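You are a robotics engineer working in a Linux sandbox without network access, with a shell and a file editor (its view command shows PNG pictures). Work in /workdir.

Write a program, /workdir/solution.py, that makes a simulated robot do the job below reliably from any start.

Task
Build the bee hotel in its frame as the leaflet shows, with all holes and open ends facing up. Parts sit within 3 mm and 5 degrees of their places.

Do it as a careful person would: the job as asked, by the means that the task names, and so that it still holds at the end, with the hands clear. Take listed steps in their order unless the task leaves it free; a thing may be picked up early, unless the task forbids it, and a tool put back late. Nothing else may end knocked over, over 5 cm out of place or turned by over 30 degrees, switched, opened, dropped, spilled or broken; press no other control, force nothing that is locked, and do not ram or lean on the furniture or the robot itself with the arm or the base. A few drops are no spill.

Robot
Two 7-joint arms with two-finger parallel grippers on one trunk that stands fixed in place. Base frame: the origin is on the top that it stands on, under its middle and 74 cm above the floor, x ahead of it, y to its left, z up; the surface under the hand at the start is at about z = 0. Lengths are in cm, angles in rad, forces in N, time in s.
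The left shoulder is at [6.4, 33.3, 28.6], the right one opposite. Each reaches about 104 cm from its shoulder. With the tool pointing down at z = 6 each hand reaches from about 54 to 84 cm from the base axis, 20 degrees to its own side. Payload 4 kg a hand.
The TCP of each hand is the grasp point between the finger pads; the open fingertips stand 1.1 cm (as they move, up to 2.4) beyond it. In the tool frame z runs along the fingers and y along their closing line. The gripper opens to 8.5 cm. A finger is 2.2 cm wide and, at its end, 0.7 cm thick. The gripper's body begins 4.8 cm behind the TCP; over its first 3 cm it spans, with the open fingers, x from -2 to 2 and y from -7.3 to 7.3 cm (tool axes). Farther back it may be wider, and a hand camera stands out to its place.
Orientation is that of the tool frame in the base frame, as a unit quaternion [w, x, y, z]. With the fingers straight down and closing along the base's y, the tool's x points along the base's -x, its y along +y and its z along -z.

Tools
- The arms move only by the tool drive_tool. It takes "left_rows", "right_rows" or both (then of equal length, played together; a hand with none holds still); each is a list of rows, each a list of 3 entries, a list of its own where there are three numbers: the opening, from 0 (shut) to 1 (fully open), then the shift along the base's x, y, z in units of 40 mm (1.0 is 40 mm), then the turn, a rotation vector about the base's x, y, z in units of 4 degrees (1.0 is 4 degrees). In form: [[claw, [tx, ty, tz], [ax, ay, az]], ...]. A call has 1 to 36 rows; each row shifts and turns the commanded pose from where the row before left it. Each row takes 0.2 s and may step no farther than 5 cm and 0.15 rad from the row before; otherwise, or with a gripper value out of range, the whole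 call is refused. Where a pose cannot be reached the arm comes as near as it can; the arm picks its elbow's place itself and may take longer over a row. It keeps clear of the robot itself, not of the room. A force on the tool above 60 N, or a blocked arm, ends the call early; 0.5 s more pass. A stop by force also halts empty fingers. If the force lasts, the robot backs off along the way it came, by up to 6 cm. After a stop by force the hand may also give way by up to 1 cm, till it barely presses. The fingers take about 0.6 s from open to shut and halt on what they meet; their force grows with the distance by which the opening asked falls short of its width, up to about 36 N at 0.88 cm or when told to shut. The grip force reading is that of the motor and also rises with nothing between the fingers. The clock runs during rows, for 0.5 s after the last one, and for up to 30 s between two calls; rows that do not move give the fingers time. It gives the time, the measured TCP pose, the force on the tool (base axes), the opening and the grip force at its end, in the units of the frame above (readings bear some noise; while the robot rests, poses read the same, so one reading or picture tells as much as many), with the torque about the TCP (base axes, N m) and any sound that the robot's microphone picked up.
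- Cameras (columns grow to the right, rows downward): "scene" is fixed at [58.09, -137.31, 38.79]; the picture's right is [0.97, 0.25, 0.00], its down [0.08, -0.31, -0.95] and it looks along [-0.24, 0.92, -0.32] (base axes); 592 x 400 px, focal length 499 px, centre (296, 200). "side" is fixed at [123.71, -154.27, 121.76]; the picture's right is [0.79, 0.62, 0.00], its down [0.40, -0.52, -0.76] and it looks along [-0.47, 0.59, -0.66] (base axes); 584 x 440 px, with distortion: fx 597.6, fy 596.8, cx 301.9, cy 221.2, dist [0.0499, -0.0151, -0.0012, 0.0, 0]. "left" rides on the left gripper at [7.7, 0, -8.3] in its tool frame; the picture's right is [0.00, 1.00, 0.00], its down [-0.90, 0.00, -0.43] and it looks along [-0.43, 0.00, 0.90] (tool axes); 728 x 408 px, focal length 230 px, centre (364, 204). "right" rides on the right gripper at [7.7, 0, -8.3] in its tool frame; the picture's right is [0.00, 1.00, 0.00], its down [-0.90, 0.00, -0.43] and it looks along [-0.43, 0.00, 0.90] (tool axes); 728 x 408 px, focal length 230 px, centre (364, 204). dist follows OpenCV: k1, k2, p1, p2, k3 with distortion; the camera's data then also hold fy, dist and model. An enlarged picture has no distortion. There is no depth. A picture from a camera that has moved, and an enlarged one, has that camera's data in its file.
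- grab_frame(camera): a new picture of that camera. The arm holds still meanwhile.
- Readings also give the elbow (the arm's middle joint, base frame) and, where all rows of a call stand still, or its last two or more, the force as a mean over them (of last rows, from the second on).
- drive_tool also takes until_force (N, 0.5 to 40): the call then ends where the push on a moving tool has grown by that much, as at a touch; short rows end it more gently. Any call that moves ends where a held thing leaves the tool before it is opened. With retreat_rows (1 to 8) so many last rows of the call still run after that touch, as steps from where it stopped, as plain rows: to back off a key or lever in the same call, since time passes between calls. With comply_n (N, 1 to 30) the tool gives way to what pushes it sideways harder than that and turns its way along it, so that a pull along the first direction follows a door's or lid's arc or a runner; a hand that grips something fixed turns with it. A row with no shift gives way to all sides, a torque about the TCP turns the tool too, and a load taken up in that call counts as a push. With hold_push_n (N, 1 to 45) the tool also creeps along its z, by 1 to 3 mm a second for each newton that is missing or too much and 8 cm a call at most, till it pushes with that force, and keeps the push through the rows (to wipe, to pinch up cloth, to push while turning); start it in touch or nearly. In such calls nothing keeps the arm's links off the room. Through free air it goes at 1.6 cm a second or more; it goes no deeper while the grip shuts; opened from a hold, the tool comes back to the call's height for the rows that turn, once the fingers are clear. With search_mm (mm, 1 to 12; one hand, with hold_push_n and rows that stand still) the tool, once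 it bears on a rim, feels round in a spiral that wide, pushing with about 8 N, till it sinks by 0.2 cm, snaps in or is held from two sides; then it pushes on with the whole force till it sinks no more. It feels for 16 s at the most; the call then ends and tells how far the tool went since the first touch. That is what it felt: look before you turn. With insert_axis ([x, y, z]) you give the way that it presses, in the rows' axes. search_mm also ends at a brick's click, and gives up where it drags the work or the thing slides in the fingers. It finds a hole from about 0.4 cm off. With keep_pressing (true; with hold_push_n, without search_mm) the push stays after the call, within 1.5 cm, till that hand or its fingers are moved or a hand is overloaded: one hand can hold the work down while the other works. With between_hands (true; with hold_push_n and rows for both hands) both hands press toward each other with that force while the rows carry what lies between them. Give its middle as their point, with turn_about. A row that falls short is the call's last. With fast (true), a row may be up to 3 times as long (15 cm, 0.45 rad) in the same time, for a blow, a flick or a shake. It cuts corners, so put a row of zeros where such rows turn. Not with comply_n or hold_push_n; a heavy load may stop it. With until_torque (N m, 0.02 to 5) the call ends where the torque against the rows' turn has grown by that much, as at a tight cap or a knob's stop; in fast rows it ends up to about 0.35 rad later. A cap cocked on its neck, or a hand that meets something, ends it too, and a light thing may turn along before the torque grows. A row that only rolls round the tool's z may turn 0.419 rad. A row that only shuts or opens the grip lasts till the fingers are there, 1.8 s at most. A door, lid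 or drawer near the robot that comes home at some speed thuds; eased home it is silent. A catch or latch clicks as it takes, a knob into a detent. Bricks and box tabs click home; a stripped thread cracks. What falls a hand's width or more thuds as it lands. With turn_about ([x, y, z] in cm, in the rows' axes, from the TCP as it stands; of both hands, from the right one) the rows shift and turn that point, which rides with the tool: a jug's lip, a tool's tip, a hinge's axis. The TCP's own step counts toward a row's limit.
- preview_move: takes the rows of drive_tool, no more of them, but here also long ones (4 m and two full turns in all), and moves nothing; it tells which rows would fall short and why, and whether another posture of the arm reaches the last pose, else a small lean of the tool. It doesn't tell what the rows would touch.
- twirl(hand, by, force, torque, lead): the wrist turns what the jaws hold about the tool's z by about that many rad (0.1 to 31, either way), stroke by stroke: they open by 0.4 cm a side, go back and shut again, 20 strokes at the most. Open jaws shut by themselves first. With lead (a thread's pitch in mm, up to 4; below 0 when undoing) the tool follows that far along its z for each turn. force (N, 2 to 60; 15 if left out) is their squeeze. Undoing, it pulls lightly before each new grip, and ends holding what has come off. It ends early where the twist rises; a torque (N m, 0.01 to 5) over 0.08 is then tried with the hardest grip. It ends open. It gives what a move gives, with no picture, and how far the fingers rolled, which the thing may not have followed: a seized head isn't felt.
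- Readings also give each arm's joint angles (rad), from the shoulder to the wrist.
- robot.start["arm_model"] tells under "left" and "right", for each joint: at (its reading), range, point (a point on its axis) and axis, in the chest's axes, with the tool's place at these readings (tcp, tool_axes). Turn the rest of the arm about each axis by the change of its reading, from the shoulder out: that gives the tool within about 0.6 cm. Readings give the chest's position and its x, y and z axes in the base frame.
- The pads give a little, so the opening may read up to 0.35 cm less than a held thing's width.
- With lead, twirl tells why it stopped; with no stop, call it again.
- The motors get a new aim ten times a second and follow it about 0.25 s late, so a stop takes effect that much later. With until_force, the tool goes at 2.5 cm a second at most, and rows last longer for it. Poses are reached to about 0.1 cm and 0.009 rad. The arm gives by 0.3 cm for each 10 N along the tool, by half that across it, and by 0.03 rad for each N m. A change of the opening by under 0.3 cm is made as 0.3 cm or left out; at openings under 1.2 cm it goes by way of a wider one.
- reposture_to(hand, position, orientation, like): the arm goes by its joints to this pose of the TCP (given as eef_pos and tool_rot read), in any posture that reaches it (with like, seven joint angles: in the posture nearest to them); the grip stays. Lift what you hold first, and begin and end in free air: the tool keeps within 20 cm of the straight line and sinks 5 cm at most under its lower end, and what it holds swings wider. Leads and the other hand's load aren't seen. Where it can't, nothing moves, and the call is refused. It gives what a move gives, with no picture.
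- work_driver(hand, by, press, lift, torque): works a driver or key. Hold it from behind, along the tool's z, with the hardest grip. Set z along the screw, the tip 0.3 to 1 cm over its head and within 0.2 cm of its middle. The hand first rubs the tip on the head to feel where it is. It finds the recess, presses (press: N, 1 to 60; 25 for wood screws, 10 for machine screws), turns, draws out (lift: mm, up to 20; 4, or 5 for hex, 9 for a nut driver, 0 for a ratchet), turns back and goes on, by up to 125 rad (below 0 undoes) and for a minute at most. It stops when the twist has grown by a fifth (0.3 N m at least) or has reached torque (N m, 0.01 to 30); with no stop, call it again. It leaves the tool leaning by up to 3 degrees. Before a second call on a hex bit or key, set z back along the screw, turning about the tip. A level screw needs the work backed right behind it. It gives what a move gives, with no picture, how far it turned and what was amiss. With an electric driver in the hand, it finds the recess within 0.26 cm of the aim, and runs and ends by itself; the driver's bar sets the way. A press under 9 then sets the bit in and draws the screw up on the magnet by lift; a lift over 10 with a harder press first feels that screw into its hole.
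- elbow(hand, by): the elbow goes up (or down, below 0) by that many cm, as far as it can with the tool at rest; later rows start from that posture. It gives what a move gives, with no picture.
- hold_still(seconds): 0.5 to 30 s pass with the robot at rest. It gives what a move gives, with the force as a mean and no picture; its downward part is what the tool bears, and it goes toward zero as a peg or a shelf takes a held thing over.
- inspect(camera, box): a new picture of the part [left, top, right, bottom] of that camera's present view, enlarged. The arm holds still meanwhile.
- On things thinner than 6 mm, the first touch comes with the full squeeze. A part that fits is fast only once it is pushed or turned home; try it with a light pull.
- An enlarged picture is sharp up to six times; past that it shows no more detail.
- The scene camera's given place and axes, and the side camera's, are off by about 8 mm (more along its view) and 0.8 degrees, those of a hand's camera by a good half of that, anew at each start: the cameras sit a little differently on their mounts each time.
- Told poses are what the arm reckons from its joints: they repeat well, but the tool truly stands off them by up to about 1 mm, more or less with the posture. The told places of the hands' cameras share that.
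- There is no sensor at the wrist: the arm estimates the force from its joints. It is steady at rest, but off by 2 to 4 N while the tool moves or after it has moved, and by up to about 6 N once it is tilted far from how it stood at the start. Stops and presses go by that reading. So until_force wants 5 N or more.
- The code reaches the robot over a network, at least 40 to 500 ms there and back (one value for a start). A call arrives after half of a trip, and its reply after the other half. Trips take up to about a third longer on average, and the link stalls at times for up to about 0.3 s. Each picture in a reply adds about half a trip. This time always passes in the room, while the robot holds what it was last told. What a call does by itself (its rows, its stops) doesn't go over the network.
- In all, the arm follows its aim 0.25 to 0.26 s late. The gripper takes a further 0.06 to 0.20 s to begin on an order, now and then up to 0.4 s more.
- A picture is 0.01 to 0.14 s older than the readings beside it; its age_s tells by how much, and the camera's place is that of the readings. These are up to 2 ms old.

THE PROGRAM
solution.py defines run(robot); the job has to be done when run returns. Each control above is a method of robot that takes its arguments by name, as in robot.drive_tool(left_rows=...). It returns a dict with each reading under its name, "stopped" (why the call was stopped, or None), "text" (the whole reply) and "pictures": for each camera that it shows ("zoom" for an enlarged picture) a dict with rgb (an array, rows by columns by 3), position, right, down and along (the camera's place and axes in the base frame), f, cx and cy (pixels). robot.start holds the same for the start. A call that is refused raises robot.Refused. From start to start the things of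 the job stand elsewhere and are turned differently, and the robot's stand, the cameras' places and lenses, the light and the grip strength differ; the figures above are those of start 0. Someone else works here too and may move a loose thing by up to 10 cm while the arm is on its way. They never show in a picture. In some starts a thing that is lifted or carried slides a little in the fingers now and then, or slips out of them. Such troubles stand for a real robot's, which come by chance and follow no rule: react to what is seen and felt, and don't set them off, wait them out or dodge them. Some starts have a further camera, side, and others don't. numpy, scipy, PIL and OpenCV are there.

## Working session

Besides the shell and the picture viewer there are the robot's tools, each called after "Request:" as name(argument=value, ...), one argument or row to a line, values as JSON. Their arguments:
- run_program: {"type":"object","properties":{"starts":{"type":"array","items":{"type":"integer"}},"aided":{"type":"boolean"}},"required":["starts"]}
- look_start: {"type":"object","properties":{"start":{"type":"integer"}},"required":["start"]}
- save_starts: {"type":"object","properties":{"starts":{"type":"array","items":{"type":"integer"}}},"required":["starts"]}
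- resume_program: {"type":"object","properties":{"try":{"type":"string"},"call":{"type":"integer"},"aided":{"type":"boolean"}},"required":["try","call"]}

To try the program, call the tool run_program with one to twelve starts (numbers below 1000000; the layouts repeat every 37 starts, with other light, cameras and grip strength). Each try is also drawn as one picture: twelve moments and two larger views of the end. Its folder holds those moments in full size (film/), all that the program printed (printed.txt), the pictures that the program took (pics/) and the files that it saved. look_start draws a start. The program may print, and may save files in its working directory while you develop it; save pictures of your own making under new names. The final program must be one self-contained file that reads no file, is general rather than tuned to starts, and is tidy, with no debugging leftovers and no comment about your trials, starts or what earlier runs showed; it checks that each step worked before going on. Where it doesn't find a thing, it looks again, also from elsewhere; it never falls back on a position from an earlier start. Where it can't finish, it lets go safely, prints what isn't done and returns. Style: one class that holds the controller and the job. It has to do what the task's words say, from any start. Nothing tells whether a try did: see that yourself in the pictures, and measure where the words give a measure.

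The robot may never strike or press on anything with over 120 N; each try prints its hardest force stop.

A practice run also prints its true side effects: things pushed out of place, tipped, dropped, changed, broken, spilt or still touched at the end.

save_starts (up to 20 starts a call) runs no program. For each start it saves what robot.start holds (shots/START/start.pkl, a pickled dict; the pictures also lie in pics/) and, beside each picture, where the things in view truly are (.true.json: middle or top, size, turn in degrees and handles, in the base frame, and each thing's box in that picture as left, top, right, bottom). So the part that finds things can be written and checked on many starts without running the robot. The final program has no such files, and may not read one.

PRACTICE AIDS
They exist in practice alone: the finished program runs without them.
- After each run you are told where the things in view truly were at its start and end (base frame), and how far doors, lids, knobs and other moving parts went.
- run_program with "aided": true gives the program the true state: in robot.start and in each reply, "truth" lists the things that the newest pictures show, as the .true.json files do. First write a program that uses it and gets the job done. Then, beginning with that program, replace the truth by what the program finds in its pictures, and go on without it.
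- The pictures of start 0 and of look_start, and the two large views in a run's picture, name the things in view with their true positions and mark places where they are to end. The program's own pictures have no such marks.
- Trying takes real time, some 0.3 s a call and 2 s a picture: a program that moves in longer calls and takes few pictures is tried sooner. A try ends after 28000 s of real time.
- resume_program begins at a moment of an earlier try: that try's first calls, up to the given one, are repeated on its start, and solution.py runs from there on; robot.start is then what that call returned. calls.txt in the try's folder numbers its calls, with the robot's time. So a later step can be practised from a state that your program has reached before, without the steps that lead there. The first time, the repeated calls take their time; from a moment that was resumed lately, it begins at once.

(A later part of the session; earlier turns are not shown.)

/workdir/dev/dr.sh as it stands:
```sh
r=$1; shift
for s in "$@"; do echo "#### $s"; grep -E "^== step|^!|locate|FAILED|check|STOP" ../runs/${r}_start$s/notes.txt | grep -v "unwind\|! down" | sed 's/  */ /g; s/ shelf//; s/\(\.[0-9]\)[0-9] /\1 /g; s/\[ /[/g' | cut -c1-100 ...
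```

```bash
cd /workdir/dev; ls -la ../runs/040_start225 | head; N=60 sh dr.sh 040 225; ls -la ../src; cat ../src/d_carry.py
```

```text
total 2424
drwxr-xr-x   4 agent agent    4096 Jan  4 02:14 .
drwxr-xr-x 164 agent agent    4096 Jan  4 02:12 ..
-rw-r--r--   1 agent agent    1646 Jan  1  1970 calls.txt
drwxr-xr-x   2 agent agent    4096 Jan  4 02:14 film
-rw-r--r--   1 agent agent 1843390 Jan  1  1970 film.png
drwxr-xr-x   2 agent agent    4096 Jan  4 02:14 pics
-rw-r--r--   1 agent agent     193 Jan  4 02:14 printed.txt
-rw-r--r--   1 agent agent  605430 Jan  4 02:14 snap.png
-rw-r--r--   1 agent agent     663 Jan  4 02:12 solution.py
#### 225
total 116
drwxr-xr-x 2 agent agent  4096 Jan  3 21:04 .
drwxr-xr-x 8 agent agent  4096 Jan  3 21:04 ..
-rw-r--r-- 1 agent agent  5937 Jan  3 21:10 a_geometry.py
-rw-r--r-- 1 agent agent 15705 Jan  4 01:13 b_models.py
-rw-r--r-- 1 agent agent 14383 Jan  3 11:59 c_vision.py
-rw-r--r-- 1 agent agent 15436 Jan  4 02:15 d_carry.py
-rw-r--r-- 1 agent agent 48675 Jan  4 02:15 e_robot.py
-rw-r--r-- 1 agent agent  2191 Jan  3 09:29 z_dev.py


# ---------------------------------------------------------------- maps of the bench
# Maps cover the work area: heights in cells of half a cm, all others in cells of one cm.

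WORK_AREA = np.array([(-4.0, -96.0), (70.0, 14.0)])
MAP_X, MAP_Y = np.meshgrid(*(np.arange(low, high) for low, high in WORK_AREA.T))


def around(spot, reach):
    return spot[:2] - reach, spot[:2] + reach


def holder_of(parts):
    """A box round parts that stands for the rack or stand that holds them."""
    points = np.vstack([corners_of(part)[:, :2] for part in parts]).astype(np.float32)
    middle, size, yaw = cv2.minAreaRect(points)
    outline = cv2.boxPoints((middle, (size[0] + 4.4, size[1] + 4.4), yaw))
    return obstacle([solid(outline, 0, parts[0].shape.holder)], np.eye(4))


def height_map(things, margin):
    """The height of the things, each widened by the margin."""
    heights = np.zeros(2 * np.array(MAP_X.shape), np.float32)
    bodies = [apply(other.pose, body.corners) for other in things for body in other.shape.solids]
    for corners in sorted(bodies, key=lambda c: c[:, 2].max()):
        cells = np.round(2 * (corners[:, :2] - WORK_AREA[0])).astype(np.int32)
        cv2.fillConvexPoly(heights, cv2.convexHull(cells), corners[:, 2].max())
    return cv2.dilate(heights, cv2.getStructuringElement(cv2.MORPH_ELLIPSE, (1 + 2 * round(2 * margin),) * 2))


def height_at(heights, points):
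    return sample(heights, 2 * (points[..., :2] - WORK_AREA[0]))


def hazard_map(things):
    """Zero well inside the area that the things span, which is surely on the bench; it grows toward the outside."""
    points = np.vstack([corners_of(item)[:, :2] for item in things]) - WORK_AREA[0]
    outside = cv2.fillConvexPoly(np.ones(MAP_X.shape, np.uint8), cv2.convexHull(np.round(points).astype(np.int32)), 0)
    beyond, within = (cv2.distanceTransform(side, cv2.DIST_L2, 5) for side in (outside, 1 - outside))
    return (np.maximum(10 + beyond - within, 0) / 5) ** 2


def lift_map(heights, load):
    """How far a load of points must be lifted, when shifted to each cell, to clear the heights."""
    load = load[np.argsort(load[:, 2])]
    cells, lowest = np.unique(np.round(2 * load[:, :2]).astype(int), axis=0, return_index=True)
    border, (rows, columns) = np.abs(cells).max(), heights.shape
    padded, lift = np.pad(heights, border), np.full(MAP_X.shape, -np.inf)
    for (x, y), z in zip(cells + border, load[lowest, 2]):
        np.maximum(lift, padded[y:y + rows:2, x:x + columns:2] - z, out=lift)
    return lift


def strain_map(tool, lift):
    """The arm's strain when the tool is shifted to each cell and lifted; the column's near side counts too."""
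    shifts = np.dstack([MAP_X, MAP_Y, lift])
    radius = np.linalg.norm((shifts + tool[:3, 3] - SHOULDER)[..., :2], axis=2)
    return strain(tool, shifts) + 0.3 * np.maximum(22 - radius, 0)


def load_points(shape, grip):
    """Points on a held part and on the gripper, in the part's axes."""
    body = [shape.edges[:, :3] * (scale, scale, 1) for scale in (0.4, 0.7, 1.0)]
    return np.vstack([*body, apply(grip, gripper_points(gap_for(shape, grip)))])


def cheapest_cells(lifts, tolls, climb_tolls, start, end):
    """The cells (layer, row, column) of the cheapest way through a stack of maps."""
    numbers = np.arange(lifts.size).reshape(lifts.shape)
    strides = np.array(numbers.strides) // numbers.itemsize
    lifts, tolls, climb_tolls = map(np.ravel, np.broadcast_arrays(lifts, tolls, climb_tolls))
    links = []
    for step in ((1, 0, 0), (0, 1, 0), (0, 0, 1), (0, 1, 1), (0, 1, -1)):
        here = numbers[:len(numbers) - step[0], 1:-1, 1:-1].ravel()
        there = here + strides @ step
        links.append((np.linalg.norm(step) * (tolls[here] + tolls[there]) / 2
                      + climb_tolls[here] * np.abs(lifts[here] - lifts[there]), here, there))
    costs, here, there = np.hstack(links)
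    graph = coo_matrix((costs, (here.astype(int), there.astype(int))), shape=(lifts.size,) * 2)
    onward = dijkstra(graph, directed=False, indices=numbers[end], return_predecessors=True)[1]
    way = [numbers[start]]
    while onward[way[-1]] >= 0:
        way.append(onward[way[-1]])
    return np.unravel_index(way, numbers.shape)


def low_way(shape, grip, start, goal, heights, hazard):
    """Upright poses of a held part, resting on the heights, that lead from above the start to above the goal.

    The way keeps low, away from the bench's edge and within the arm's reach.
    """
    load, yaw = load_points(shape, grip), heading(start[:, 0])
    turn = (to_polar(goal @ grip) - to_polar(start @ grip))[[1, 3]].sum()
    turn += (heading(goal[:, 0]) - yaw - turn + 180) % 360 - 180
    yaws = np.linspace(yaw, yaw + turn, int(abs(turn) / 7) + 2)
    lifts = np.array([lift_map(heights, apply(level(yaw=angle), load)) for angle in yaws])
    strains = np.array([strain_map(level(yaw=angle) @ grip, lift) for angle, lift in zip(yaws, lifts)])
    cells = [np.round(where[:2, 3] - WORK_AREA[0]).astype(int)[::-1] for where in (start, goal)]
    cells = np.clip(cells, 1, np.array(MAP_X.shape) - 2)
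    tolls = 1 + 0.5 * lifts + 2 * hazard + 8 * strains
    way = cheapest_cells(lifts, tolls, 1.5 + 15 * np.sqrt(hazard), (0, *cells[0]), (-1, *cells[1]))
    way = [level(MAP_X[r, c], MAP_Y[r, c], lifts[n, r, c], yaws[n]) for n, r, c in zip(*way)]
    way[0][:2, 3], way[-1][:2, 3] = start[:2, 3], goal[:2, 3]
    return way


def along_slot(shape, grip, start, goal, rack, heights):
    """Upright poses of a held board, resting on the heights, that lead along its slot till it is out of the rack."""
    box, load = rack.shape.solids[0], load_points(shape, grip)
    end = np.argmax(box.normals @ start[:3, 0] * dot(start[:3, 0], (goal - start)[:3, 3]))
    length = box.offsets[end] - dot(box.normals[end], start[:3, 3]) + shape.length / 2
    way = [level(*(start[:3, 3] + d * box.normals[end])[:2], 0, heading(start[:, 0])) for d in np.arange(length + 2.5)]
    lifts = [np.max(height_at(heights, apply(where, load)[None]) - load[:, 2]) for where in way]
    return [nudged(where, UP * max(lift, shape.seat)) for where, lift in zip(way, lifts)]


# ---------------------------------------------------------------- fallen parts

def likeness(view, shape, known):
    """How near each pixel's colour is to the shape's; zero on the known parts of that shape."""
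    near = np.exp(-(off_tint(view.image, shape) / 0.25) ** 2).astype(np.float32)
    for part in known:
        pixels, depth = project(view, corners_of(part))
        if part.shape is shape and depth.min() > 3:
            cv2.fillConvexPoly(near, cv2.convexHull(np.round(pixels).astype(np.int32)), 0.0)
    return near


def agreement(shape, turns, middles, view, colours, field):
    """For many poses of a shape about its middle, how well a view's colours and edge field agree with it."""
    def pixels_of(points):
        return project(view, (points - shape.middle) @ turns.transpose(0, 2, 1) + middles[:, None])[0]

    colour = sample(colours, pixels_of(shape.core)).mean(axis=1)
    edges = shape.edges[::len(shape.edges) // 140 * 2 + 1]
    tangents, first, second, rounding = edges[:, 3:6], edges[:, 6:9], edges[:, 9:12], edges[:, 12:]
    to_eye = (view.pose[:3, 3] - middles)[:, None] @ turns + shape.middle - edges[:, :3]
    faceless = ~first.any(axis=1)
    seen = faceless | (dot(to_eye, first) > 0) | (dot(to_eye, second) > 0)
    points = edges[:, :3] + rounding * unit(first + second + faceless[:, None] * np.cross(tangents, to_eye))
    pixels = pixels_of(points)
    along = unit(pixels_of(points + 0.01 * tangents) - pixels)
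    return colour + np.sum(seen * dot(sample(field, pixels), doubled(along)), axis=1) / (seen.sum(axis=1) + 1)


def scattered(shape, area, heights, random, count=24000):
    """Turns and middles of parts strewn over the area, half of them askew, on the bench or on the heights."""
    quarters = Rotation.from_euler("xyz", 90 * random.integers(0, 4, (count, 3)), degrees=True)
    askew = Rotation.from_rotvec(random.normal(0, 0.5, (count, 3)) * random.integers(0, 2, (count, 1)))
    turns = Rotation.from_rotvec(UP * random.uniform(0, 2 * np.pi, (count, 1))) * askew * quarters
    places = random.uniform(*area, (count, 2))
    rests = height_at(heights, places[None])[0] * np.clip(random.uniform(-0.5, 1.5, count), 0, 1)
    return turns, np.c_[places, rests + half_height(shape, turns.as_matrix())]


def tumbled(part, heights, random, count=8000):
    """Turns and middles of parts that fell from the part's pose, onto the bench or the heights, and tipped a little."""
    size = random.uniform(0.1, 1, (count, 1))
    tips = Rotation.from_rotvec(size * random.normal(0, (0.8, 0.8, 0.4), (count, 3)))
    turns = tips * Rotation.from_matrix(part.pose[:3, :3])
    places = middle_of(part)[:2] + size * random.normal(0, 5, (count, 2))
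    rests = height_at(heights, places[None])[0] + half_height(part.shape, turns.as_matrix())
    return turns, np.c_[places, np.where(random.integers(0, 2, count), rests, random.uniform(0, 11, count))]


def half_height(shape, turns):
    """How far the turned shape reaches down from its middle."""
    return -(turns[..., 2, :] @ (shape.solids[0].corners - shape.middle).T).min(axis=-1)


def likely_poses(views, shape, swarm, heights, known, random):
    """Poses at which the views may show a part; a swarm of turns and middles closes in on them."""
    images = [(likeness(view, shape, known), edge_field(view.image)) for view in views]

    def scores(turns, middles):
        matrices = turns.as_matrix()
        middles[:, 2] = np.maximum(middles[:, 2], half_height(shape, matrices))
        core = (shape.core - shape.middle) @ matrices.transpose(0, 2, 1) + middles[:, None]
        buried = np.mean(core[..., 2] < height_at(heights, core) - 0.3, axis=1)
        return np.mean([agreement(shape, matrices, middles, *layer) for layer in layers], axis=0) - 0.7 * buried

    turns, middles = swarm
    for stride, blur, kept in ((1.3, 3.2, 600), (1.0, 2.8, 300), (0.7, 2.3, 120), (0.4, 1.7, 40), (0.2, 1.2, 12)):
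        layers = [(view, *(cv2.GaussianBlur(image, (0, 0), blur) for image in pair))
                  for view, pair in zip(views, images)]
        batches = [scores(turns[i:i + 2000], middles[i:i + 2000]) for i in range(0, len(middles), 2000)]
        best = np.argsort(-np.concatenate(batches))[:kept]
        for _ in range(8):
            parents = np.tile(best, 1200 // kept)
            steps = random.normal(0, stride, (len(parents), 6)) * random.uniform(0, 1, (len(parents), 1))
            steps[:kept] = 0
            turns = Rotation.from_rotvec(0.25 * steps[:, 3:]) * turns[parents]
            middles = middles[parents] + steps[:, :3]
            best = scores(turns, middles).reshape(-1, kept).argmax(axis=0) * kept + np.arange(kept)
        turns, middles = turns[best], middles[best]
    return [pose(middle, np.degrees(turn)) @ pose(-shape.middle) for turn, middle in zip(turns.as_rotvec(), middles)]


def twins(shape, where):
    """The poses in which a part fills about the same room as at this one."""
    turns = [(0, 0, 0), (180, 0, 0), (0, 180, 0), (0, 0, 180)]
    turns += [(0, 90, 0), (0, -90, 0)] * (shape is DIVIDER) + [(0, 0, 90)] * (shape.grip_step == 90)
    return [where @ pose(shape.middle, turn) @ pose(-shape.middle) for turn in turns]


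def openness(views, part, things):
    """Near 1 where the views show a part's holes at its top or none at its foot, near -1 the other way round."""
    shape, votes = part.shape, [0.0]
    for view, (height, sign) in product(views, ((shape.top, 1), (0, -1)) * bool(shape.holes)):
        end = part.pose @ level(z=height)
        holes = apply(end, [(x, y, 0) for x, y in shape.holes])
        border = apply(end, [(shape.width / 2 - 0.2) * direction(angle) for angle in range(0, 360, 30)])
        facing = sign * dot(unit(view.pose[:3, 3] - end[:3, 3]), end[:3, 2])
        if facing > 0.2 and in_sight(view, holes, things).all():
            dark, light = (np.median(sample(view.image, project(view, spots)[0][None]).sum(axis=2))
                           for spots in (holes, border))
            votes.append(sign * facing * np.interp(dark / (light + 1), (0.5, 0.85), (1, -1)))
    return np.clip(3 * sum(votes), -1, 1)


def bite(shape, grip):
    """The area, in square cm, over which a pad bears on the part; on a round one, along a narrow band."""
    x, z = np.meshgrid(span(1.0, 0.1), fingertip(gap_for(shape, grip)) - np.arange(0.1, 3.0, 0.1))
    pad = apply(grip, np.c_[x.ravel(), np.zeros(x.size), z.ravel()])
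    half = np.array([shape.length, shape.width]) / 2 if shape.symmetry else 0.15
    on_part = np.all(np.abs(pad[:, :2]) < half, axis=1) & (pad[:, 2] > 0) & (pad[:, 2] < shape.height)
    return 0.01 * np.sum(on_part)


def clears_palm(shape, grip):
    x, _, z = apply(inverse(grip), shape.edges[:, :3]).T
    return np.all(z > np.interp(np.abs(x), (2.5, 4.5), (-4.3, -6.5)))


def grips_from_all_sides(part):
    """Yields (cost, grip) for tool poses, in a part's axes, that come at it from above however it lies.

    Those cost least in which the part can then be stood upright.
    """
    shape, long = part.shape, part.shape.length > FULL_GAP
    rolls, offsets = ((0, 90, -90), (0, -0.3, 0.3)) if long else ([0], [0])
    for roll, turn, lean in product(rolls, range(0, 360, min(shape.grip_step, 90)), range(-140, 141, 10)):
        axes = pose(turn=(roll, 0, 0)) @ level(yaw=turn) @ pose(turn=(0, -lean, 0)) @ TOOL_DOWN
        slant, gap = tilt(part.pose @ axes @ TOOL_DOWN), gap_for(shape, axes)
        if slant > 52 or gap > 7.0:
            continue
        cost = 0.03 * (slant + abs(lean)) + 5 * abs((part.pose @ axes)[2, 1])
        for offset, share, depth in product(offsets, [0.5] if roll else (0.25, 0.5, 0.75), np.arange(-2.1, 1.6, 0.15)):
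            grip = level(offset * shape.length, 0, share * shape.height) @ axes @ level(z=depth - fingertip(gap))
            area = bite(shape, grip)
            if area > 0.2 and clears_palm(shape, grip):
                stands = not roll and abs(lean) < 58 and apply(grip, gripper_points(gap))[:, 2].min() > 0.3
                yield cost + 1 / min(area, 1.5) + 4 * abs(offset) + 6 * (not stands), grip


def free_spot(shape, grip, heights, tolls):
    """The best pose in which to set a held part down on the bench: upright, or else lying handy for standing it up."""
    def lift_and_cost(tool):
        needed = np.maximum(lift_map(heights, apply(rest, load_points(shape, inverse(rest) @ tool))), 0)
        return needed, 15 * needed + 8 * strain_map(tool, needed)

    across = level(yaw=90 - heading(grip[:, 1]))
    best = (np.inf, None)
    for tip, yaw in product((0, 90, -90), range(0, 360, 15)):
        rest = level(yaw=yaw) @ pose(turn=(0, tip, 0)) @ across @ pose(-shape.middle)
        rest = nudged(rest, UP * half_height(shape, rest[:3, :3]))
        if tilt(rest @ grip @ TOOL_DOWN) < 62:
            lift, costs = lift_and_cost(rest @ grip)
            if tip:
                next_tool = level(z=3.0, yaw=heading(rest[:, 2])) @ pose(turn=(0, 45, 0)) @ TOOL_DOWN
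                costs += 15 + 2 * np.sqrt(lift_and_cost(next_tool)[1])
            costs += tolls
            cell = np.unravel_index(costs.argmin(), costs.shape)
            if costs[cell] < best[0]:
                best = costs[cell], nudged(rest, (MAP_X[cell], MAP_Y[cell], lift[cell]))
    return best[1]grep: ../runs/040_start225/notes.txt: No such file or directory
```

```bash
cd /workdir/dev; cp -r ../src src_035; sh build.sh; (cat drop.py; echo; echo "KEEP = (0, 1); DROPS = {0: 2, 1: 2}; LOW = 6") >> ../solution.py; cd ..; python -c "import solution"; cat src/b_models.py
```

```text
# ---------------------------------------------------------------- the kit
# A part's origin is the middle of its foot; z is up and the fingers close along y.
# The frame's origin is under the middle of its bottom wall's outer face; x points away
# from the gable.

FLOOR, WALL_TOP, LEDGE_TOP, RAIL_TOP, RING_TOP = 1.21, 7.2, 5.6, 4.16, 2.77
PLATE_X, RING_X, APEX_X, ROOF_PITCH = -11.037, -19.168, -26.065, 35.0
PLATE_THICKNESS, CANE_HEIGHT = 1.0, 8.92
IN_RACK = {"seat": 0.6, "holder": 2.6}
THICK_HOLES = [(-1.856, -2.81), (1.856, 2.81), (-1.856, 6.323), (1.856, -6.323)]
THIN_HOLES = [(x, -y) for x, y in THICK_HOLES]
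BORES = list(product((-1.404, 0, 1.404), repeat=2))
SLOTS = (-1.005, 1.005)


def roof_axes(side):
    """Axes at the gable's tip with x along one roof; y points inward for side -1."""
    return level(APEX_X, yaw=side * (90 - ROOF_PITCH))


def frame_shape():
    solids = [solid(rectangle(-0.88, 0, -9.624, 9.624), 0, WALL_TOP),
              solid(rectangle(-1.184, -0.88, -2.485, 2.485), FLOOR, WALL_TOP),
              solid([(-26.059, 0), (-24.732, 1.9), (-23.331, 0.954), (-23.331, -0.954),
                     (-24.732, -1.9)], FLOOR, 10.01)]
    for side in (-1, 1):
        walls = [(-16.856, -0.88, 8.89, 9.624, 0, WALL_TOP),
                 (-6.163, -0.88, 8.437, 8.89, FLOOR, WALL_TOP),
                 (-14.803, -7.275, 8.437, 8.89, FLOOR, WALL_TOP),
                 (-16.856, -15.906, 8.437, 8.89, FLOOR, WALL_TOP),
                 (-1.184, -0.88, 3.401, 8.437, FLOOR, WALL_TOP),
                 (-14.338, -7.725, 7.945, 8.437, FLOOR, LEDGE_TOP)]
        solids += [solid(rectangle(x0, x1, side * y0, side * y1), z0, z1)
                   for x0, x1, y0, y1, z0, z1 in walls]
        rails = [(2.434, 15.003, 0, 0.591, 0), (15.003, 15.54, 0, 1.693, 0),
                 (6.723, 11.221, 1.702, 2.293, FLOOR)]
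        for u0, u1, v0, v1, bottom in rails:
            outline = np.c_[rectangle(u0, u1, -side * v0, -side * v1), np.zeros(4)]
            solids.append(solid(apply(roof_axes(side), outline)[:, :2], bottom, RAIL_TOP))
    edges = np.vstack([outer_edges(solids, foot=False), rim(RING_X, 0, RING_TOP, 3.139),
                       rim(RING_X, 0, RING_TOP, 2.773, hole=True)])
    skin = [(x, y, WALL_TOP) for x in range(-16, 0) for y in (-9.25, 9.25)]
    return SimpleNamespace(name="frame", solids=solids, edges=edges, skin=skin, symmetry=360)


def part_shape(name, solids, edges, length, width, height, **traits):
    """Of the traits, tint is the colour, depth how far down the fingers grip, sink how far the part
    slides home by itself where the fingers can't follow it, symmetry the least turn that leaves it as it was,
    seat the height at which it stands ready, holder the height of the rack or stand round it, slack its play
    along x and y in its place, and holes the spots where its top is open."""
    low, high = solids[0].corners.min(axis=0), solids[0].corners.max(axis=0)
    core = product(*(np.linspace(a + 0.6, b - 0.6, 1 + int((b - a) / 1.6)) if b - a > 2.5 else [(a + b) / 2]
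                     for a, b in zip(low, high)))
    skin = [(x * length, 0, z * height) for x in (-0.3, -0.1, 0.1, 0.3) for z in (0.45, 0.6, 0.75)]
    traits = {"skin": skin, "top": height, "depth": 3.0, "sink": 0.0, "symmetry": 180, "seat": 0.0,
              "holder": 0.0, "slack": (0.1, 0.1), "grip_step": 180, "holes": [], "cane": False, **traits}
    return SimpleNamespace(name=name, solids=solids, edges=np.vstack(edges), core=np.array(list(core)),
                           middle=UP * traits["top"] / 2, length=length, width=width, height=height, **traits)


def box_part(name, length, width, height, marks=(), **traits):
    body = solid(rectangle(-length / 2, length / 2, -width / 2, width / 2), 0, height)
    return part_shape(name, [body], [solid_edges(body, 0.1), *marks], length, width, height, **traits)


def round_part(name, radius, height, marks, **traits):
    edges = [flanks(radius, height), rim(0, 0, 0, radius, face=-UP), *marks]
    return part_shape(name, [disc(radius, 0, height)], edges, 2 * radius, 2 * radius, height,
                      symmetry=0, grip_step=15, holes=[(0, 0)], **traits)


def slot(x0, x1, y0, y1, z):
    """Rim of a rectangular opening in a top face."""
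    corners = np.c_[rectangle(x0, x1, y0, y1), np.full(4, z)]
    return np.vstack([straight_edge(a, b, unit(np.cross(UP, b - a)), UP)
                      for a, b in zip(corners, np.roll(corners, -1, axis=0))])


def grooved_shelf(**traits):
    """Its grooves lie on its -y side."""
    solids = [solid(rectangle(x0, x1, y0, y1), 0, 6.0) for x0, x1, y0, y1 in (
        (-8.7, 8.7, -0.15, 0.5), (-8.7, -3.387, -0.5, -0.15), (-2.475, 2.475, -0.5, -0.15), (3.387, 8.7, -0.5, -0.15))]
    return part_shape("grooved shelf", solids, [outer_edges(solids, rounding=0.05)], 17.4, 1.0, 6.0,
                      symmetry=360, **traits)


def cane_plate(**traits):
    """Its length and width are those of its handle."""
    holes = [rim(x, y, PLATE_THICKNESS, radius, hole=True)
             for places, radius in ((THICK_HOLES, 1.262), (THIN_HOLES, 0.911)) for x, y in places]
    solids = [solid(rectangle(-3.695, 3.695, -8.32, 8.32), 0, PLATE_THICKNESS),
              solid(rectangle(-2.945, 2.945, -0.57, 0.57), PLATE_THICKNESS, 3.37)]
    edges = [solid_edges(solids[0]), solid_edges(solids[1], 0.1, foot=False), *holes]
    skin = [(x, y, PLATE_THICKNESS) for x in (-3.4, 0, 3.4) for y in range(-7, 8, 2)]
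    return part_shape("cane plate", solids, edges, 5.89, 1.14, 3.37, skin=skin, top=PLATE_THICKNESS, **traits)


def cane(name, radius, **traits):
    marks = [rim(0, 0, CANE_HEIGHT, radius - 0.07), rim(0, 0, CANE_HEIGHT, radius - 0.33, hole=True)]
    return round_part(name, radius, CANE_HEIGHT, marks, depth=2.6, cane=True, **traits)


FRAME = frame_shape()
CLEATS = [solid(rectangle(*box), 0, 1.2) for box in (
    (0, 1.7, -5.6, 5.6), (-27.8, -26, -3, 3), (-14, -3, -11.4, -9.6), (-14, -3, 9.6, 11.4))]
FLOOR_AND_RING = [solid([(-0.5, -9.2), (-0.5, 9.2), (-19.0, 9.2), (-25.5, 0), (-19.0, -9.2)], 0, FLOOR),
                  solid([(RING_X, 0) + 3.139 * direction(a)[:2] for a in range(0, 360, 30)], 0, RING_TOP)]
LEAFLET_ZONE = [solid(rectangle(-60, -30.0 - height, -48, 3), 0, height) for height in (2, 4, 6, 8)]
GROOVED_SHELF = grooved_shelf(slack=(0.12, 0.06), tint=(-0.34, 0.1), **IN_RACK)
PLAIN_SHELF = box_part("plain shelf", 17.4, 1.0, 6.0, tint=(0.18, -0.37), depth=2.2, slack=(0.16, 0.06), **IN_RACK)
DIVIDER = box_part("divider", 5.4, 0.8, 6.0, tint=(0.26, -1.08), slack=(0.12, 0.06), **IN_RACK)
DRILLED_BLOCK = box_part("drilled block", 4.81, 4.86, 7.4, [rim(x, y, 7.4, 0.38, hole=True) for x, y in BORES],
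                         tint=(0.28, -0.47), depth=2.5, sink=1.2, grip_step=90, holes=BORES)
LACEWING_BLOCK = box_part("lacewing block", 4.85, 4.8, 7.4, [slot(x - 0.343, x + 0.343, -1.7, 1.7, 7.4) for x in SLOTS],
                          tint=(0.88, -0.22), depth=2.5, sink=1.2, grip_step=90,
                          holes=list(product(SLOTS, (-1, 0, 1))))
CANE_PLATE = cane_plate(tint=(0.22, -0.17), depth=2.0)
THICK_CANE = cane("thick cane", 1.19, tint=(0.25, -0.8), slack=(0.06, 0.06))
THIN_CANE = cane("thin cane", 0.84, tint=(-0.04, -0.78), slack=(0.06, 0.06), holder=2.55)
LOG = round_part("log", 2.687, 7.855, tint=(0.13, -0.28), depth=1.8, marks=[
    rim(0, 0, 7.8, 2.7), rim(0, 0, 7.855, 0.332, hole=True)])
ROOF = box_part("roof board", 12.5, 1.0, 8.8, tint=(-0.29, -0.25), slack=(0.1, 0.06), **IN_RACK)
KIT = (GROOVED_SHELF, PLAIN_SHELF, DIVIDER, DRILLED_BLOCK, LACEWING_BLOCK, CANE_PLATE, THICK_CANE, THIN_CANE, LOG, ROOF)


def leaflet():
    """The steps in order: part, place in the frame, height at which it enters, and offset from which it comes in."""
    steps = [(GROOVED_SHELF, level(-6.719, 0, FLOOR, 90), WALL_TOP),
             (PLAIN_SHELF, level(-15.355, 0, FLOOR, 90), WALL_TOP)]
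    steps += [(DIVIDER, level(-3.70, y, FLOOR), WALL_TOP) for y in (-2.943, 2.943)]
    steps += [(DRILLED_BLOCK, level(-3.70, y, FLOOR), WALL_TOP) for y in (-5.89, 5.89)]
    steps += [(LACEWING_BLOCK, level(-3.70, 0, FLOOR, 90), WALL_TOP),
              (CANE_PLATE, level(PLATE_X, 0, LEDGE_TOP), WALL_TOP)]
    steps += [(shape, level(PLATE_X + x, y, FLOOR, 90), LEDGE_TOP + PLATE_THICKNESS)
              for shape, holes in ((THICK_CANE, THICK_HOLES), (THIN_CANE, THIN_HOLES)) for x, y in holes]
    steps += [(LOG, level(RING_X, 0, FLOOR), RING_TOP)]
    steps = [(*step, np.eye(4)) for step in steps]
    steps += [(ROOF, roof_axes(side) @ level(8.662, -side * 1.147, FLOOR), RAIL_TOP, level(1.8, side * 1.6))
              for side in (-1, 1)]
    return [SimpleNamespace(shape=shape, place=place, entry=entry, approach=approach)
            for shape, place, entry, approach in steps]


# ---------------------------------------------------------------- the robot

SHOULDER = np.array([6.0, -33.0, 28.57])
MAST = np.array([-4.0, 0.0, 0.0])
UPPER_ARM, FOREARM, WRIST_BEHIND_TCP = 42.08, 31.44, 30.95
WRIST_REACH = (25.5, 71.8)
WRIST_BEND = 114.0
FULL_GAP = 8.5
TOOL_DOWN = pose(turn=(0, 180, 0))


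def fingertip(gap):
    """How far the fingertips stand beyond the TCP."""
    return np.sqrt(5.715 ** 2 - (3.68 - (FULL_GAP - gap) / 2) ** 2) - 3.272


def gripper_solids(gap):
    """The fingers, their links and the palm, in tool axes."""
    tip, pad = fingertip(gap), gap / 2
    solids = [solid(rectangle(-2.0, 2.0, -7.3, 7.3), -12, -4.8)]
    for side in (-1, 1):
        solids.append(solid(rectangle(-1.25, 1.25, side * (pad - 0.08), side * (pad + 1.4)), tip - 4, tip + 0.1))
        solids.append(solid(rectangle(-2.2, 2.2, side * (pad - 0.08), side * (pad + 4.5)), tip - 6.5, tip - 3.0))
    return solids


@lru_cache(maxsize=256)
def gripper_points(gap):
    """Points on the outside of the gripper and its camera, in tool axes."""
    tip, pad = fingertip(gap), gap / 2
    sections = np.array([  # half thickness, inner and outer half width, place along the tool
        (1.1, pad, pad + 0.65, tip), (1.1, pad, pad + 1.3, tip - 0.5), (1.1, pad, pad + 1.3, tip - 2.0),
        (2.0, pad, pad + 1.3, tip - 3.8), (2.0, pad, pad + 3.2, tip - 4.4), (2.0, 0, max(6.2, pad + 3.1), tip - 7.0),
        (3.8, 0, 3.8, -8.0), (4.5, 0, 4.5, -14.0), (4.5, 0, 4.5, -20.0)])
    points = [(x, y, z) for x in (6.2, 7.8, 9.5) for y in (-1.3, 0, 1.3) for z in (-7.3, -9.0, -11.0)]
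    for first, second in zip(sections, sections[1:]):
        for x, inner, outer, z in np.linspace(first, second, 1 + int(abs(first[3] - second[3]) / 1.3), endpoint=False):
            outline = [(share * x, outer) for share in (-0.5, 0, 0.5)]
            outline += product((-x, x), np.linspace(inner, outer, 2 + int((outer - inner) / 1.4)))
            points += [(a, side * b, z) for a, b in outline for side in (-1, 1)]
    return np.array(points)


def clearance(tool, gap, things):
    """Least distance of the gripper from the bench and the things."""
    points = apply(tool, gripper_points(gap))
    least = points[:, 2].min()
    for other in things:
        if np.linalg.norm(other.pose[:2, 3] - tool[:2, 3]) < 32:
            local = apply(inverse(other.pose), points)
            least = min(least, *((local @ s.normals.T - s.offsets).max(axis=1).min() for s in other.shape.solids))
    return least


def grip_pose(shape, lean):
    """Tool pose in a part's axes; the tool leans about the closing line, toward its camera's side if above 0."""
    corner = 1.1 * abs(np.sin(np.radians(lean)))
    tips = pose((0, 0, shape.height - shape.depth + corner), (0, -lean, 0)) @ TOOL_DOWN
    return pose((0.5 * shape.depth * np.tan(np.radians(lean)), 0, 0)) @ tips @ pose((0, 0, -fingertip(shape.width)))


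def gap_for(shape, grip):
    """A part's size along the closing line of a tool pose given in its axes."""
    return (shape.length, shape.width, shape.height)[np.abs(grip[:3, 1]).argmax()]


def edgewise(grip):
    """Whether the fingers close on a part's top and foot."""
    return abs(grip[2, 1]) > 0.7


def way_out(tool, height):
    """The steepest shift that keeps between the fingers whatever is there, and rises by that height."""
    steepest = UP - tool[2, 1] * tool[:3, 1]
    return steepest * height / steepest[2]


def downward(x, y, z, yaw):
    """Tool pose with the fingers straight down and the camera looking along the yaw."""
    return level(x, y, z, yaw) @ TOOL_DOWN


def to_polar(tool):
    """Tool pose as radius, bearing and height about the arm's column, own yaw and lean."""
    offset = tool[:3, 3] - SHOULDER
    bearing = heading(offset)
    turned = level(yaw=-bearing) @ tool @ TOOL_DOWN
    lean = unit(np.cross(UP, turned[:3, 2])) * tilt(turned)
    yaw = heading((pose(turn=-lean) @ turned)[:3, 0]) % 360
    return np.array([np.hypot(*offset[:2]), bearing, tool[2, 3], yaw, *lean[:2]])


def from_polar(polar):
    radius, bearing, height, yaw, *lean = polar
    return level(*SHOULDER[:2], 0, bearing) @ pose((radius, 0, height), (*lean, 0)) @ downward(0, 0, 0, yaw)


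def wrist_of(tool):
    return tool[:3, 3] - WRIST_BEHIND_TCP * tool[:3, 2]


def wrist_bend(tool, shifts=0.0):
    """The angle between the forearm, with the elbow up, and the fingers of the shifted tool."""
    wrist = wrist_of(tool) + shifts - SHOULDER
    reach = np.linalg.norm(wrist, axis=-1)
    cosine = (reach ** 2 + FOREARM ** 2 - UPPER_ARM ** 2) / (2 * reach * FOREARM)
    slope = np.arcsin(wrist[..., 2] / reach) - np.arccos(np.clip(cosine, -1, 1))
    along = np.cos(slope) * dot(unit(wrist * (1, 1, 0)), tool[:3, 2]) + np.sin(slope) * tool[2, 2]
    return np.degrees(np.arccos(np.clip(along, -1, 1)))


def strain(tool, shifts=0.0):
    """By how much the shifted tool pose is beyond the arm's ease: in reach, in roll, in bend, in a backward lean,
    near the robot's mast, and with a low wrist out at the side, where things beside the work area may stand."""
    tcp, wrist = (point + shifts - SHOULDER for point in (tool[:3, 3], wrist_of(tool)))
    bearing, wrist_bearing = (np.degrees(np.arctan2(point[..., 1], point[..., 0])) for point in (tcp, wrist))
    tcp_off, wrist_off = (np.linalg.norm((point + SHOULDER - MAST)[..., :2], axis=-1) for point in (tcp, wrist))
    own_yaw = (to_polar(tool)[[1, 3]].sum() - bearing) % 360
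    reach, backward = np.linalg.norm(wrist, axis=-1), -dot(unit(wrist * (1, 1, 0)), tool[:3, 2])
    excesses = [WRIST_REACH[0] - reach, reach - WRIST_REACH[1], np.abs(own_yaw - 180) - 155,
                wrist_bend(tool, shifts) + 5 - WRIST_BEND, 50 * (backward - 0.74),
                15 - tcp_off, 10 - wrist_off, np.minimum(np.abs(wrist_bearing) - 60, 2 - wrist[..., 2])]
    return np.maximum(excesses, 0).sum(axis=0)


def wrist_in_reach(tool):
    reach = np.linalg.norm(wrist_of(tool) - SHOULDER)
    return WRIST_REACH[0] <= reach <= WRIST_REACH[1] and wrist_bend(tool) <= WRIST_BEND


def leaned_into_reach(tool):
    """The pose, leaning inward or outward just enough for the arm to reach it."""
    bearing, far = heading(tool[:3, 3] - SHOULDER), np.linalg.norm(wrist_of(tool) - SHOULDER) > 45
    axis = direction(bearing + (-90 if far else 90))
    for angle in np.arange(0, 45, 0.5):
        leaned = nudged(tool, turn=angle * axis)
        if wrist_in_reach(leaned):
            return leaned
    return tool


def away_from_column(tool):
    """Poses that lead from one close to the arm's column round to its front, and out to where the hand can turn."""
    radius, bearing, height, yaw, *lean = to_polar(tool)
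    front = np.clip(bearing, -55, 65)
    way = [[radius, front, height, yaw, *lean], [22.0, front, height, yaw, 0, 0]]
    return [leaned_into_reach(from_polar(polar)) for polar in way if radius < 22]
```

Request:
run_program(
  starts=[223,225,226,235,238],
  aided=true,
)

```text
start 223: the program ran to its end; ended at 1074 s after 456 calls; force stops 0; side effects: wj bees plain shelf on the floor; picture: runs/041_start223/film.png
truly, at the start (base frame, cm): grooved shelf board middle [41.5, -79.0, 3.6], turned 90.0 degrees; plain shelf board middle [36.5, -79.0, 3.6], turned 90.0 degrees; divider board middle [46.5, -83.7, 3.6], turned 90.0 degrees; drilled block middle [22.4, -41.8, 3.7], turned -54.0 degrees; roof board middle [31.5, -79.0, 5.0], turned 90.0 degrees; divider board middle [46.5, -74.3, 3.6], turned 90.0 degrees; drilled block middle [42.9, -17.5, 3.7], turned -143.0 degrees; roof board middle [26.5, -79.0, 5.0], turned 90.0 degrees; lacewing block middle [18.8, -24.5, 3.7], turned -101.0 degrees; cane plate middle [55.9, -72.7, 1.7], turned 91.0 degrees; thick bamboo cane middle [13.9, -42.9, 4.5], turned -22.0 degrees; thin bamboo cane middle [29.0, -29.5, 4.5], turned 90.0 degrees; thin bamboo cane middle [35.0, -23.7, 4.5], turned 90.0 degrees; thick bamboo cane middle [60.6, -15.6, 4.5], turned 109.0 degrees; thick bamboo cane middle [52.9, -19.4, 4.5], turned -109.0 degrees; thin bamboo cane middle [29.0, -17.9, 4.5], turned 90.0 degrees
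truly, at the end (base frame, cm): grooved shelf board middle [44.9, -45.1, 4.9], turned 1.0 degrees; plain shelf board middle [89.0, -59.7, -73.5], turned -16.0 degrees; divider board middle [46.5, -83.7, 3.6], turned 90.0 degrees; drilled block middle [22.4, -41.8, 3.7], turned -54.0 degrees; roof board middle [31.5, -79.0, 5.0], turned 90.0 degrees; divider board middle [46.5, -74.3, 3.6], turned 91.0 degrees; drilled block middle [42.9, -17.5, 3.7], turned -143.0 degrees; roof board middle [26.5, -79.0, 5.0], turned 90.0 degrees; lacewing block middle [18.8, -24.5, 3.7], turned -101.0 degrees; cane plate middle [55.9, -72.7, 1.7], turned 91.0 degrees; thick bamboo cane middle [13.9, -42.9, 4.5], turned -22.0 degrees; thin bamboo cane middle [29.0, -29.5, 4.5], turned 90.0 degrees; thin bamboo cane middle [35.0, -23.7, 4.5], turned 90.0 degrees; thick bamboo cane middle [60.6, -15.6, 4.5], turned 109.0 degrees; thick bamboo cane middle [52.9, -19.4, 4.5], turned -109.0 degrees; thin bamboo cane middle [29.0, -17.9, 4.5], turned 90.0 degrees
the grooved shelf slipped out of the fingers; looking for it
skip 0 the grooved shelf could not be set in its place
the plain shelf slipped out of the fingers; looking for it
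the plain shelf slipped out of the fingers; looking for it
the plain shelf slipped out of the fingers; looking for it
skip 1 the plain shelf can't be gripped as it lies
The bee hotel is built.

start 225: the program ran to its end; ended at 280 s after 135 calls; force stops 0; side effects: none; picture: runs/041_start225/film.png
truly, at the start (base frame, cm): grooved shelf board middle [41.5, -79.0, 3.6], turned 90.0 degrees; plain shelf board middle [36.5, -79.0, 3.6], turned 90.0 degrees; divider board middle [46.5, -83.7, 3.6], turned 90.0 degrees; drilled block middle [15.4, -36.4, 3.7], turned -127.0 degrees; roof board middle [31.5, -79.0, 5.0], turned 90.0 degrees; divider board middle [46.5, -74.3, 3.6], turned 90.0 degrees; drilled block middle [23.1, -16.5, 3.7], turned 95.0 degrees; roof board middle [26.5, -79.0, 5.0], turned 90.0 degrees; lacewing block middle [44.1, -0.9, 3.7], turned 153.0 degrees; cane plate middle [55.7, -84.7, 1.7], turned -97.0 degrees; thick bamboo cane middle [20.0, -59.3, 4.5], turned -57.0 degrees; thin bamboo cane middle [29.0, -29.5, 4.5], turned 90.0 degrees; thin bamboo cane middle [35.0, -23.7, 4.5], turned 90.0 degrees; thick bamboo cane middle [42.4, -19.1, 4.5], turned 113.0 degrees; thick bamboo cane middle [48.9, -31.2, 4.5], turned 149.0 degrees; thin bamboo cane middle [29.0, -17.9, 4.5], turned 90.0 degrees
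truly, at the end (base frame, cm): grooved shelf board middle [46.4, -49.0, 4.2], turned 90.0 degrees; plain shelf board middle [37.7, -49.0, 4.2], turned -90.0 degrees; divider board middle [46.5, -83.7, 3.6], turned 90.0 degrees; drilled block middle [15.4, -36.4, 3.7], turned -127.0 degrees; roof board middle [31.5, -79.0, 5.0], turned 90.0 degrees; divider board middle [46.5, -74.3, 3.6], turned 90.0 degrees; drilled block middle [23.1, -16.5, 3.7], turned 95.0 degrees; roof board middle [26.5, -79.0, 5.0], turned 90.0 degrees; lacewing block middle [44.1, -0.9, 3.7], turned 153.0 degrees; cane plate middle [55.7, -84.7, 1.7], turned -97.0 degrees; thick bamboo cane middle [20.0, -59.3, 4.5], turned -57.0 degrees; thin bamboo cane middle [29.0, -29.5, 4.5], turned 90.0 degrees; thin bamboo cane middle [35.0, -23.7, 4.5], turned 90.0 degrees; thick bamboo cane middle [42.4, -19.1, 4.5], turned 113.0 degrees; thick bamboo cane middle [48.9, -31.2, 4.5], turned 149.0 degrees; thin bamboo cane middle [29.0, -17.9, 4.5], turned 90.0 degrees
the grooved shelf slipped out of the fingers; looking for it
the plain shelf slipped out of the fingers; looking for it
The bee hotel is built.

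start 226: the program ran to its end; ended at 278 s after 149 calls; force stops 0; side effects: none; picture: runs/041_start226/film.png
truly, at the start (base frame, cm): grooved shelf board middle [41.5, -79.0, 3.6], turned 90.0 degrees; plain shelf board middle [36.5, -79.0, 3.6], turned 90.0 degrees; divider board middle [46.5, -83.7, 3.6], turned 90.0 degrees; drilled block middle [42.8, -23.7, 3.7], turned -2.0 degrees; roof board middle [31.5, -79.0, 5.0], turned 90.0 degrees; divider board middle [46.5, -74.3, 3.6], turned 90.0 degrees; drilled block middle [41.4, -15.6, 3.7], turned -138.0 degrees; roof board middle [26.5, -79.0, 5.0], turned 90.0 degrees; lacewing block middle [20.2, -12.5, 3.7], turned 171.0 degrees; cane plate middle [56.6, -74.2, 1.7], turned 91.0 degrees; thick bamboo cane middle [52.7, -21.8, 4.5], turned 62.0 degrees; thin bamboo cane middle [29.0, -29.5, 4.5], turned 90.0 degrees; thin bamboo cane middle [35.0, -23.7, 4.5], turned 90.0 degrees; thick bamboo cane middle [13.8, -33.1, 4.5], turned -112.0 degrees; thick bamboo cane middle [54.6, -33.4, 4.5], turned 99.0 degrees; thin bamboo cane middle [29.0, -17.9, 4.5], turned 90.0 degrees
truly, at the end (base frame, cm): grooved shelf board middle [46.3, -49.1, 4.2], turned 90.0 degrees; plain shelf board middle [37.7, -48.9, 4.2], turned -90.0 degrees; divider board middle [46.5, -83.7, 3.6], turned 90.0 degrees; drilled block middle [42.8, -23.7, 3.7], turned -2.0 degrees; roof board middle [31.5, -79.0, 5.0], turned 90.0 degrees; divider board middle [46.5, -74.3, 3.6], turned 90.0 degrees; drilled block middle [41.4, -15.6, 3.7], turned -138.0 degrees; roof board middle [26.5, -79.0, 5.0], turned 90.0 degrees; lacewing block middle [20.2, -12.5, 3.7], turned 171.0 degrees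; cane plate middle [56.6, -74.2, 1.7], turned 91.0 degrees; thick bamboo cane middle [52.7, -21.8, 4.5], turned 62.0 degrees; thin bamboo cane middle [29.0, -29.5, 4.5], turned 90.0 degrees; thin bamboo cane middle [35.0, -23.7, 4.5], turned 90.0 degrees; thick bamboo cane middle [13.8, -33.1, 4.5], turned -112.0 degrees; thick bamboo cane middle [54.6, -33.4, 4.5], turned 99.0 degrees; thin bamboo cane middle [29.0, -17.9, 4.5], turned 90.0 degrees
the grooved shelf slipped out of the fingers; looking for it
the plain shelf slipped out of the fingers; looking for it
The bee hotel is built.

start 235: the program ran to its end; ended at 500 s after 212 calls; force stops 0; side effects: none; picture: runs/041_start235/film.png
truly, at the start (base frame, cm): grooved shelf board middle [41.5, -79.0, 3.6], turned 90.0 degrees; plain shelf board middle [36.5, -79.0, 3.6], turned 90.0 degrees; divider board middle [46.5, -83.7, 3.6], turned 90.0 degrees; drilled block middle [23.3, -26.4, 3.7], turned 81.0 degrees; roof board middle [31.5, -79.0, 5.0], turned 90.0 degrees; divider board middle [46.5, -74.3, 3.6], turned 90.0 degrees; drilled block middle [56.0, -24.3, 3.7], turned -13.0 degrees; roof board middle [26.5, -79.0, 5.0], turned 90.0 degrees; lacewing block middle [56.8, -9.3, 3.7], turned -56.0 degrees; cane plate middle [55.7, -81.7, 1.7], turned 99.0 degrees; thick bamboo cane middle [48.0, -26.7, 4.5], turned 32.0 degrees; thin bamboo cane middle [29.0, -29.5, 4.5], turned 90.0 degrees; thin bamboo cane middle [35.0, -23.7, 4.5], turned 90.0 degrees; thick bamboo cane middle [14.6, -23.4, 4.5], turned 177.0 degrees; thick bamboo cane middle [42.2, -28.9, 4.5], turned 51.0 degrees; thin bamboo cane middle [29.0, -17.9, 4.5], turned 90.0 degrees
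truly, at the end (base frame, cm): grooved shelf board middle [46.2, -48.9, 4.2], turned 90.0 degrees; plain shelf board middle [37.7, -49.0, 4.2], turned -90.0 degrees; divider board middle [46.5, -83.7, 3.6], turned 90.0 degrees; drilled block middle [23.3, -26.4, 3.7], turned 81.0 degrees; roof board middle [31.5, -79.0, 5.0], turned 90.0 degrees; divider board middle [46.5, -74.3, 3.6], turned 90.0 degrees; drilled block middle [56.0, -24.3, 3.7], turned -13.0 degrees; roof board middle [26.5, -79.0, 5.0], turned 90.0 degrees; lacewing block middle [56.8, -9.3, 3.7], turned -56.0 degrees; cane plate middle [55.7, -81.7, 1.7], turned 99.0 degrees; thick bamboo cane middle [48.0, -26.7, 4.5], turned 32.0 degrees; thin bamboo cane middle [29.0, -29.5, 4.5], turned 90.0 degrees; thin bamboo cane middle [35.0, -23.7, 4.5], turned 90.0 degrees; thick bamboo cane middle [14.6, -23.4, 4.5], turned 177.0 degrees; thick bamboo cane middle [42.2, -28.9, 4.5], turned 51.0 degrees; thin bamboo cane middle [29.0, -17.9, 4.5], turned 90.0 degrees
the grooved shelf slipped out of the fingers; looking for it
the grooved shelf slipped out of the fingers; looking for it
the plain shelf slipped out of the fingers; looking for it
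the plain shelf slipped out of the fingers; looking for it
The bee hotel is built.

start 238: the program ran to its end; ended at 674 s after 300 calls; force stops 0; side effects: none; picture: runs/041_start238/film.png
truly, at the start (base frame, cm): grooved shelf board middle [36.5, -74.0, 3.6], turned 90.0 degrees; plain shelf board middle [31.5, -74.0, 3.6], turned 90.0 degrees; divider board middle [41.5, -78.7, 3.6], turned 90.0 degrees; drilled block middle [6.3, -20.4, 3.7], turned 16.0 degrees; roof board middle [26.5, -74.0, 5.0], turned 90.0 degrees; divider board middle [41.5, -69.3, 3.6], turned 90.0 degrees; drilled block middle [39.5, 0.0, 3.7], turned 121.0 degrees; roof board middle [21.5, -74.0, 5.0], turned 90.0 degrees; lacewing block middle [43.3, -16.8, 3.7], turned -104.0 degrees; cane plate middle [51.8, -69.3, 1.7], turned 96.0 degrees; thick bamboo cane middle [42.1, -26.5, 4.5], turned 54.0 degrees; thin bamboo cane middle [24.0, -24.5, 4.5], turned 90.0 degrees; thin bamboo cane middle [30.0, -18.7, 4.5], turned 90.0 degrees; thick bamboo cane middle [15.5, -49.6, 4.5], turned 87.0 degrees; thick bamboo cane middle [51.5, -16.6, 4.5], turned 137.0 degrees; thin bamboo cane middle [24.0, -12.9, 4.5], turned 90.0 degrees
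truly, at the end (base frame, cm): grooved shelf board middle [40.3, -40.2, 5.1], turned 0.0 degrees; plain shelf board middle [36.4, -63.2, 2.5], turned 94.0 degrees; divider board middle [41.5, -78.7, 3.6], turned 90.0 degrees; drilled block middle [6.3, -20.4, 3.7], turned 16.0 degrees; roof board middle [26.5, -74.0, 5.0], turned 90.0 degrees; divider board middle [41.5, -69.3, 3.6], turned 90.0 degrees; drilled block middle [39.5, 0.0, 3.7], turned 121.0 degrees; roof board middle [21.5, -74.0, 5.0], turned 90.0 degrees; lacewing block middle [43.3, -16.8, 3.7], turned -104.0 degrees; cane plate middle [51.8, -69.3, 1.7], turned 96.0 degrees; thick bamboo cane middle [42.1, -26.5, 4.5], turned 54.0 degrees; thin bamboo cane middle [24.0, -24.5, 4.5], turned 90.0 degrees; thin bamboo cane middle [30.0, -18.7, 4.5], turned 90.0 degrees; thick bamboo cane middle [15.5, -49.6, 4.5], turned 87.0 degrees; thick bamboo cane middle [51.5, -16.6, 4.5], turned 137.0 degrees; thin bamboo cane middle [24.0, -12.9, 4.5], turned 90.0 degrees
the grooved shelf slipped out of the fingers; looking for it
skip 0 the grooved shelf could not be set in its place
the plain shelf slipped out of the fingers; looking for it
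skip 1 the plain shelf can't be gripped as it lies
The bee hotel is built.
```

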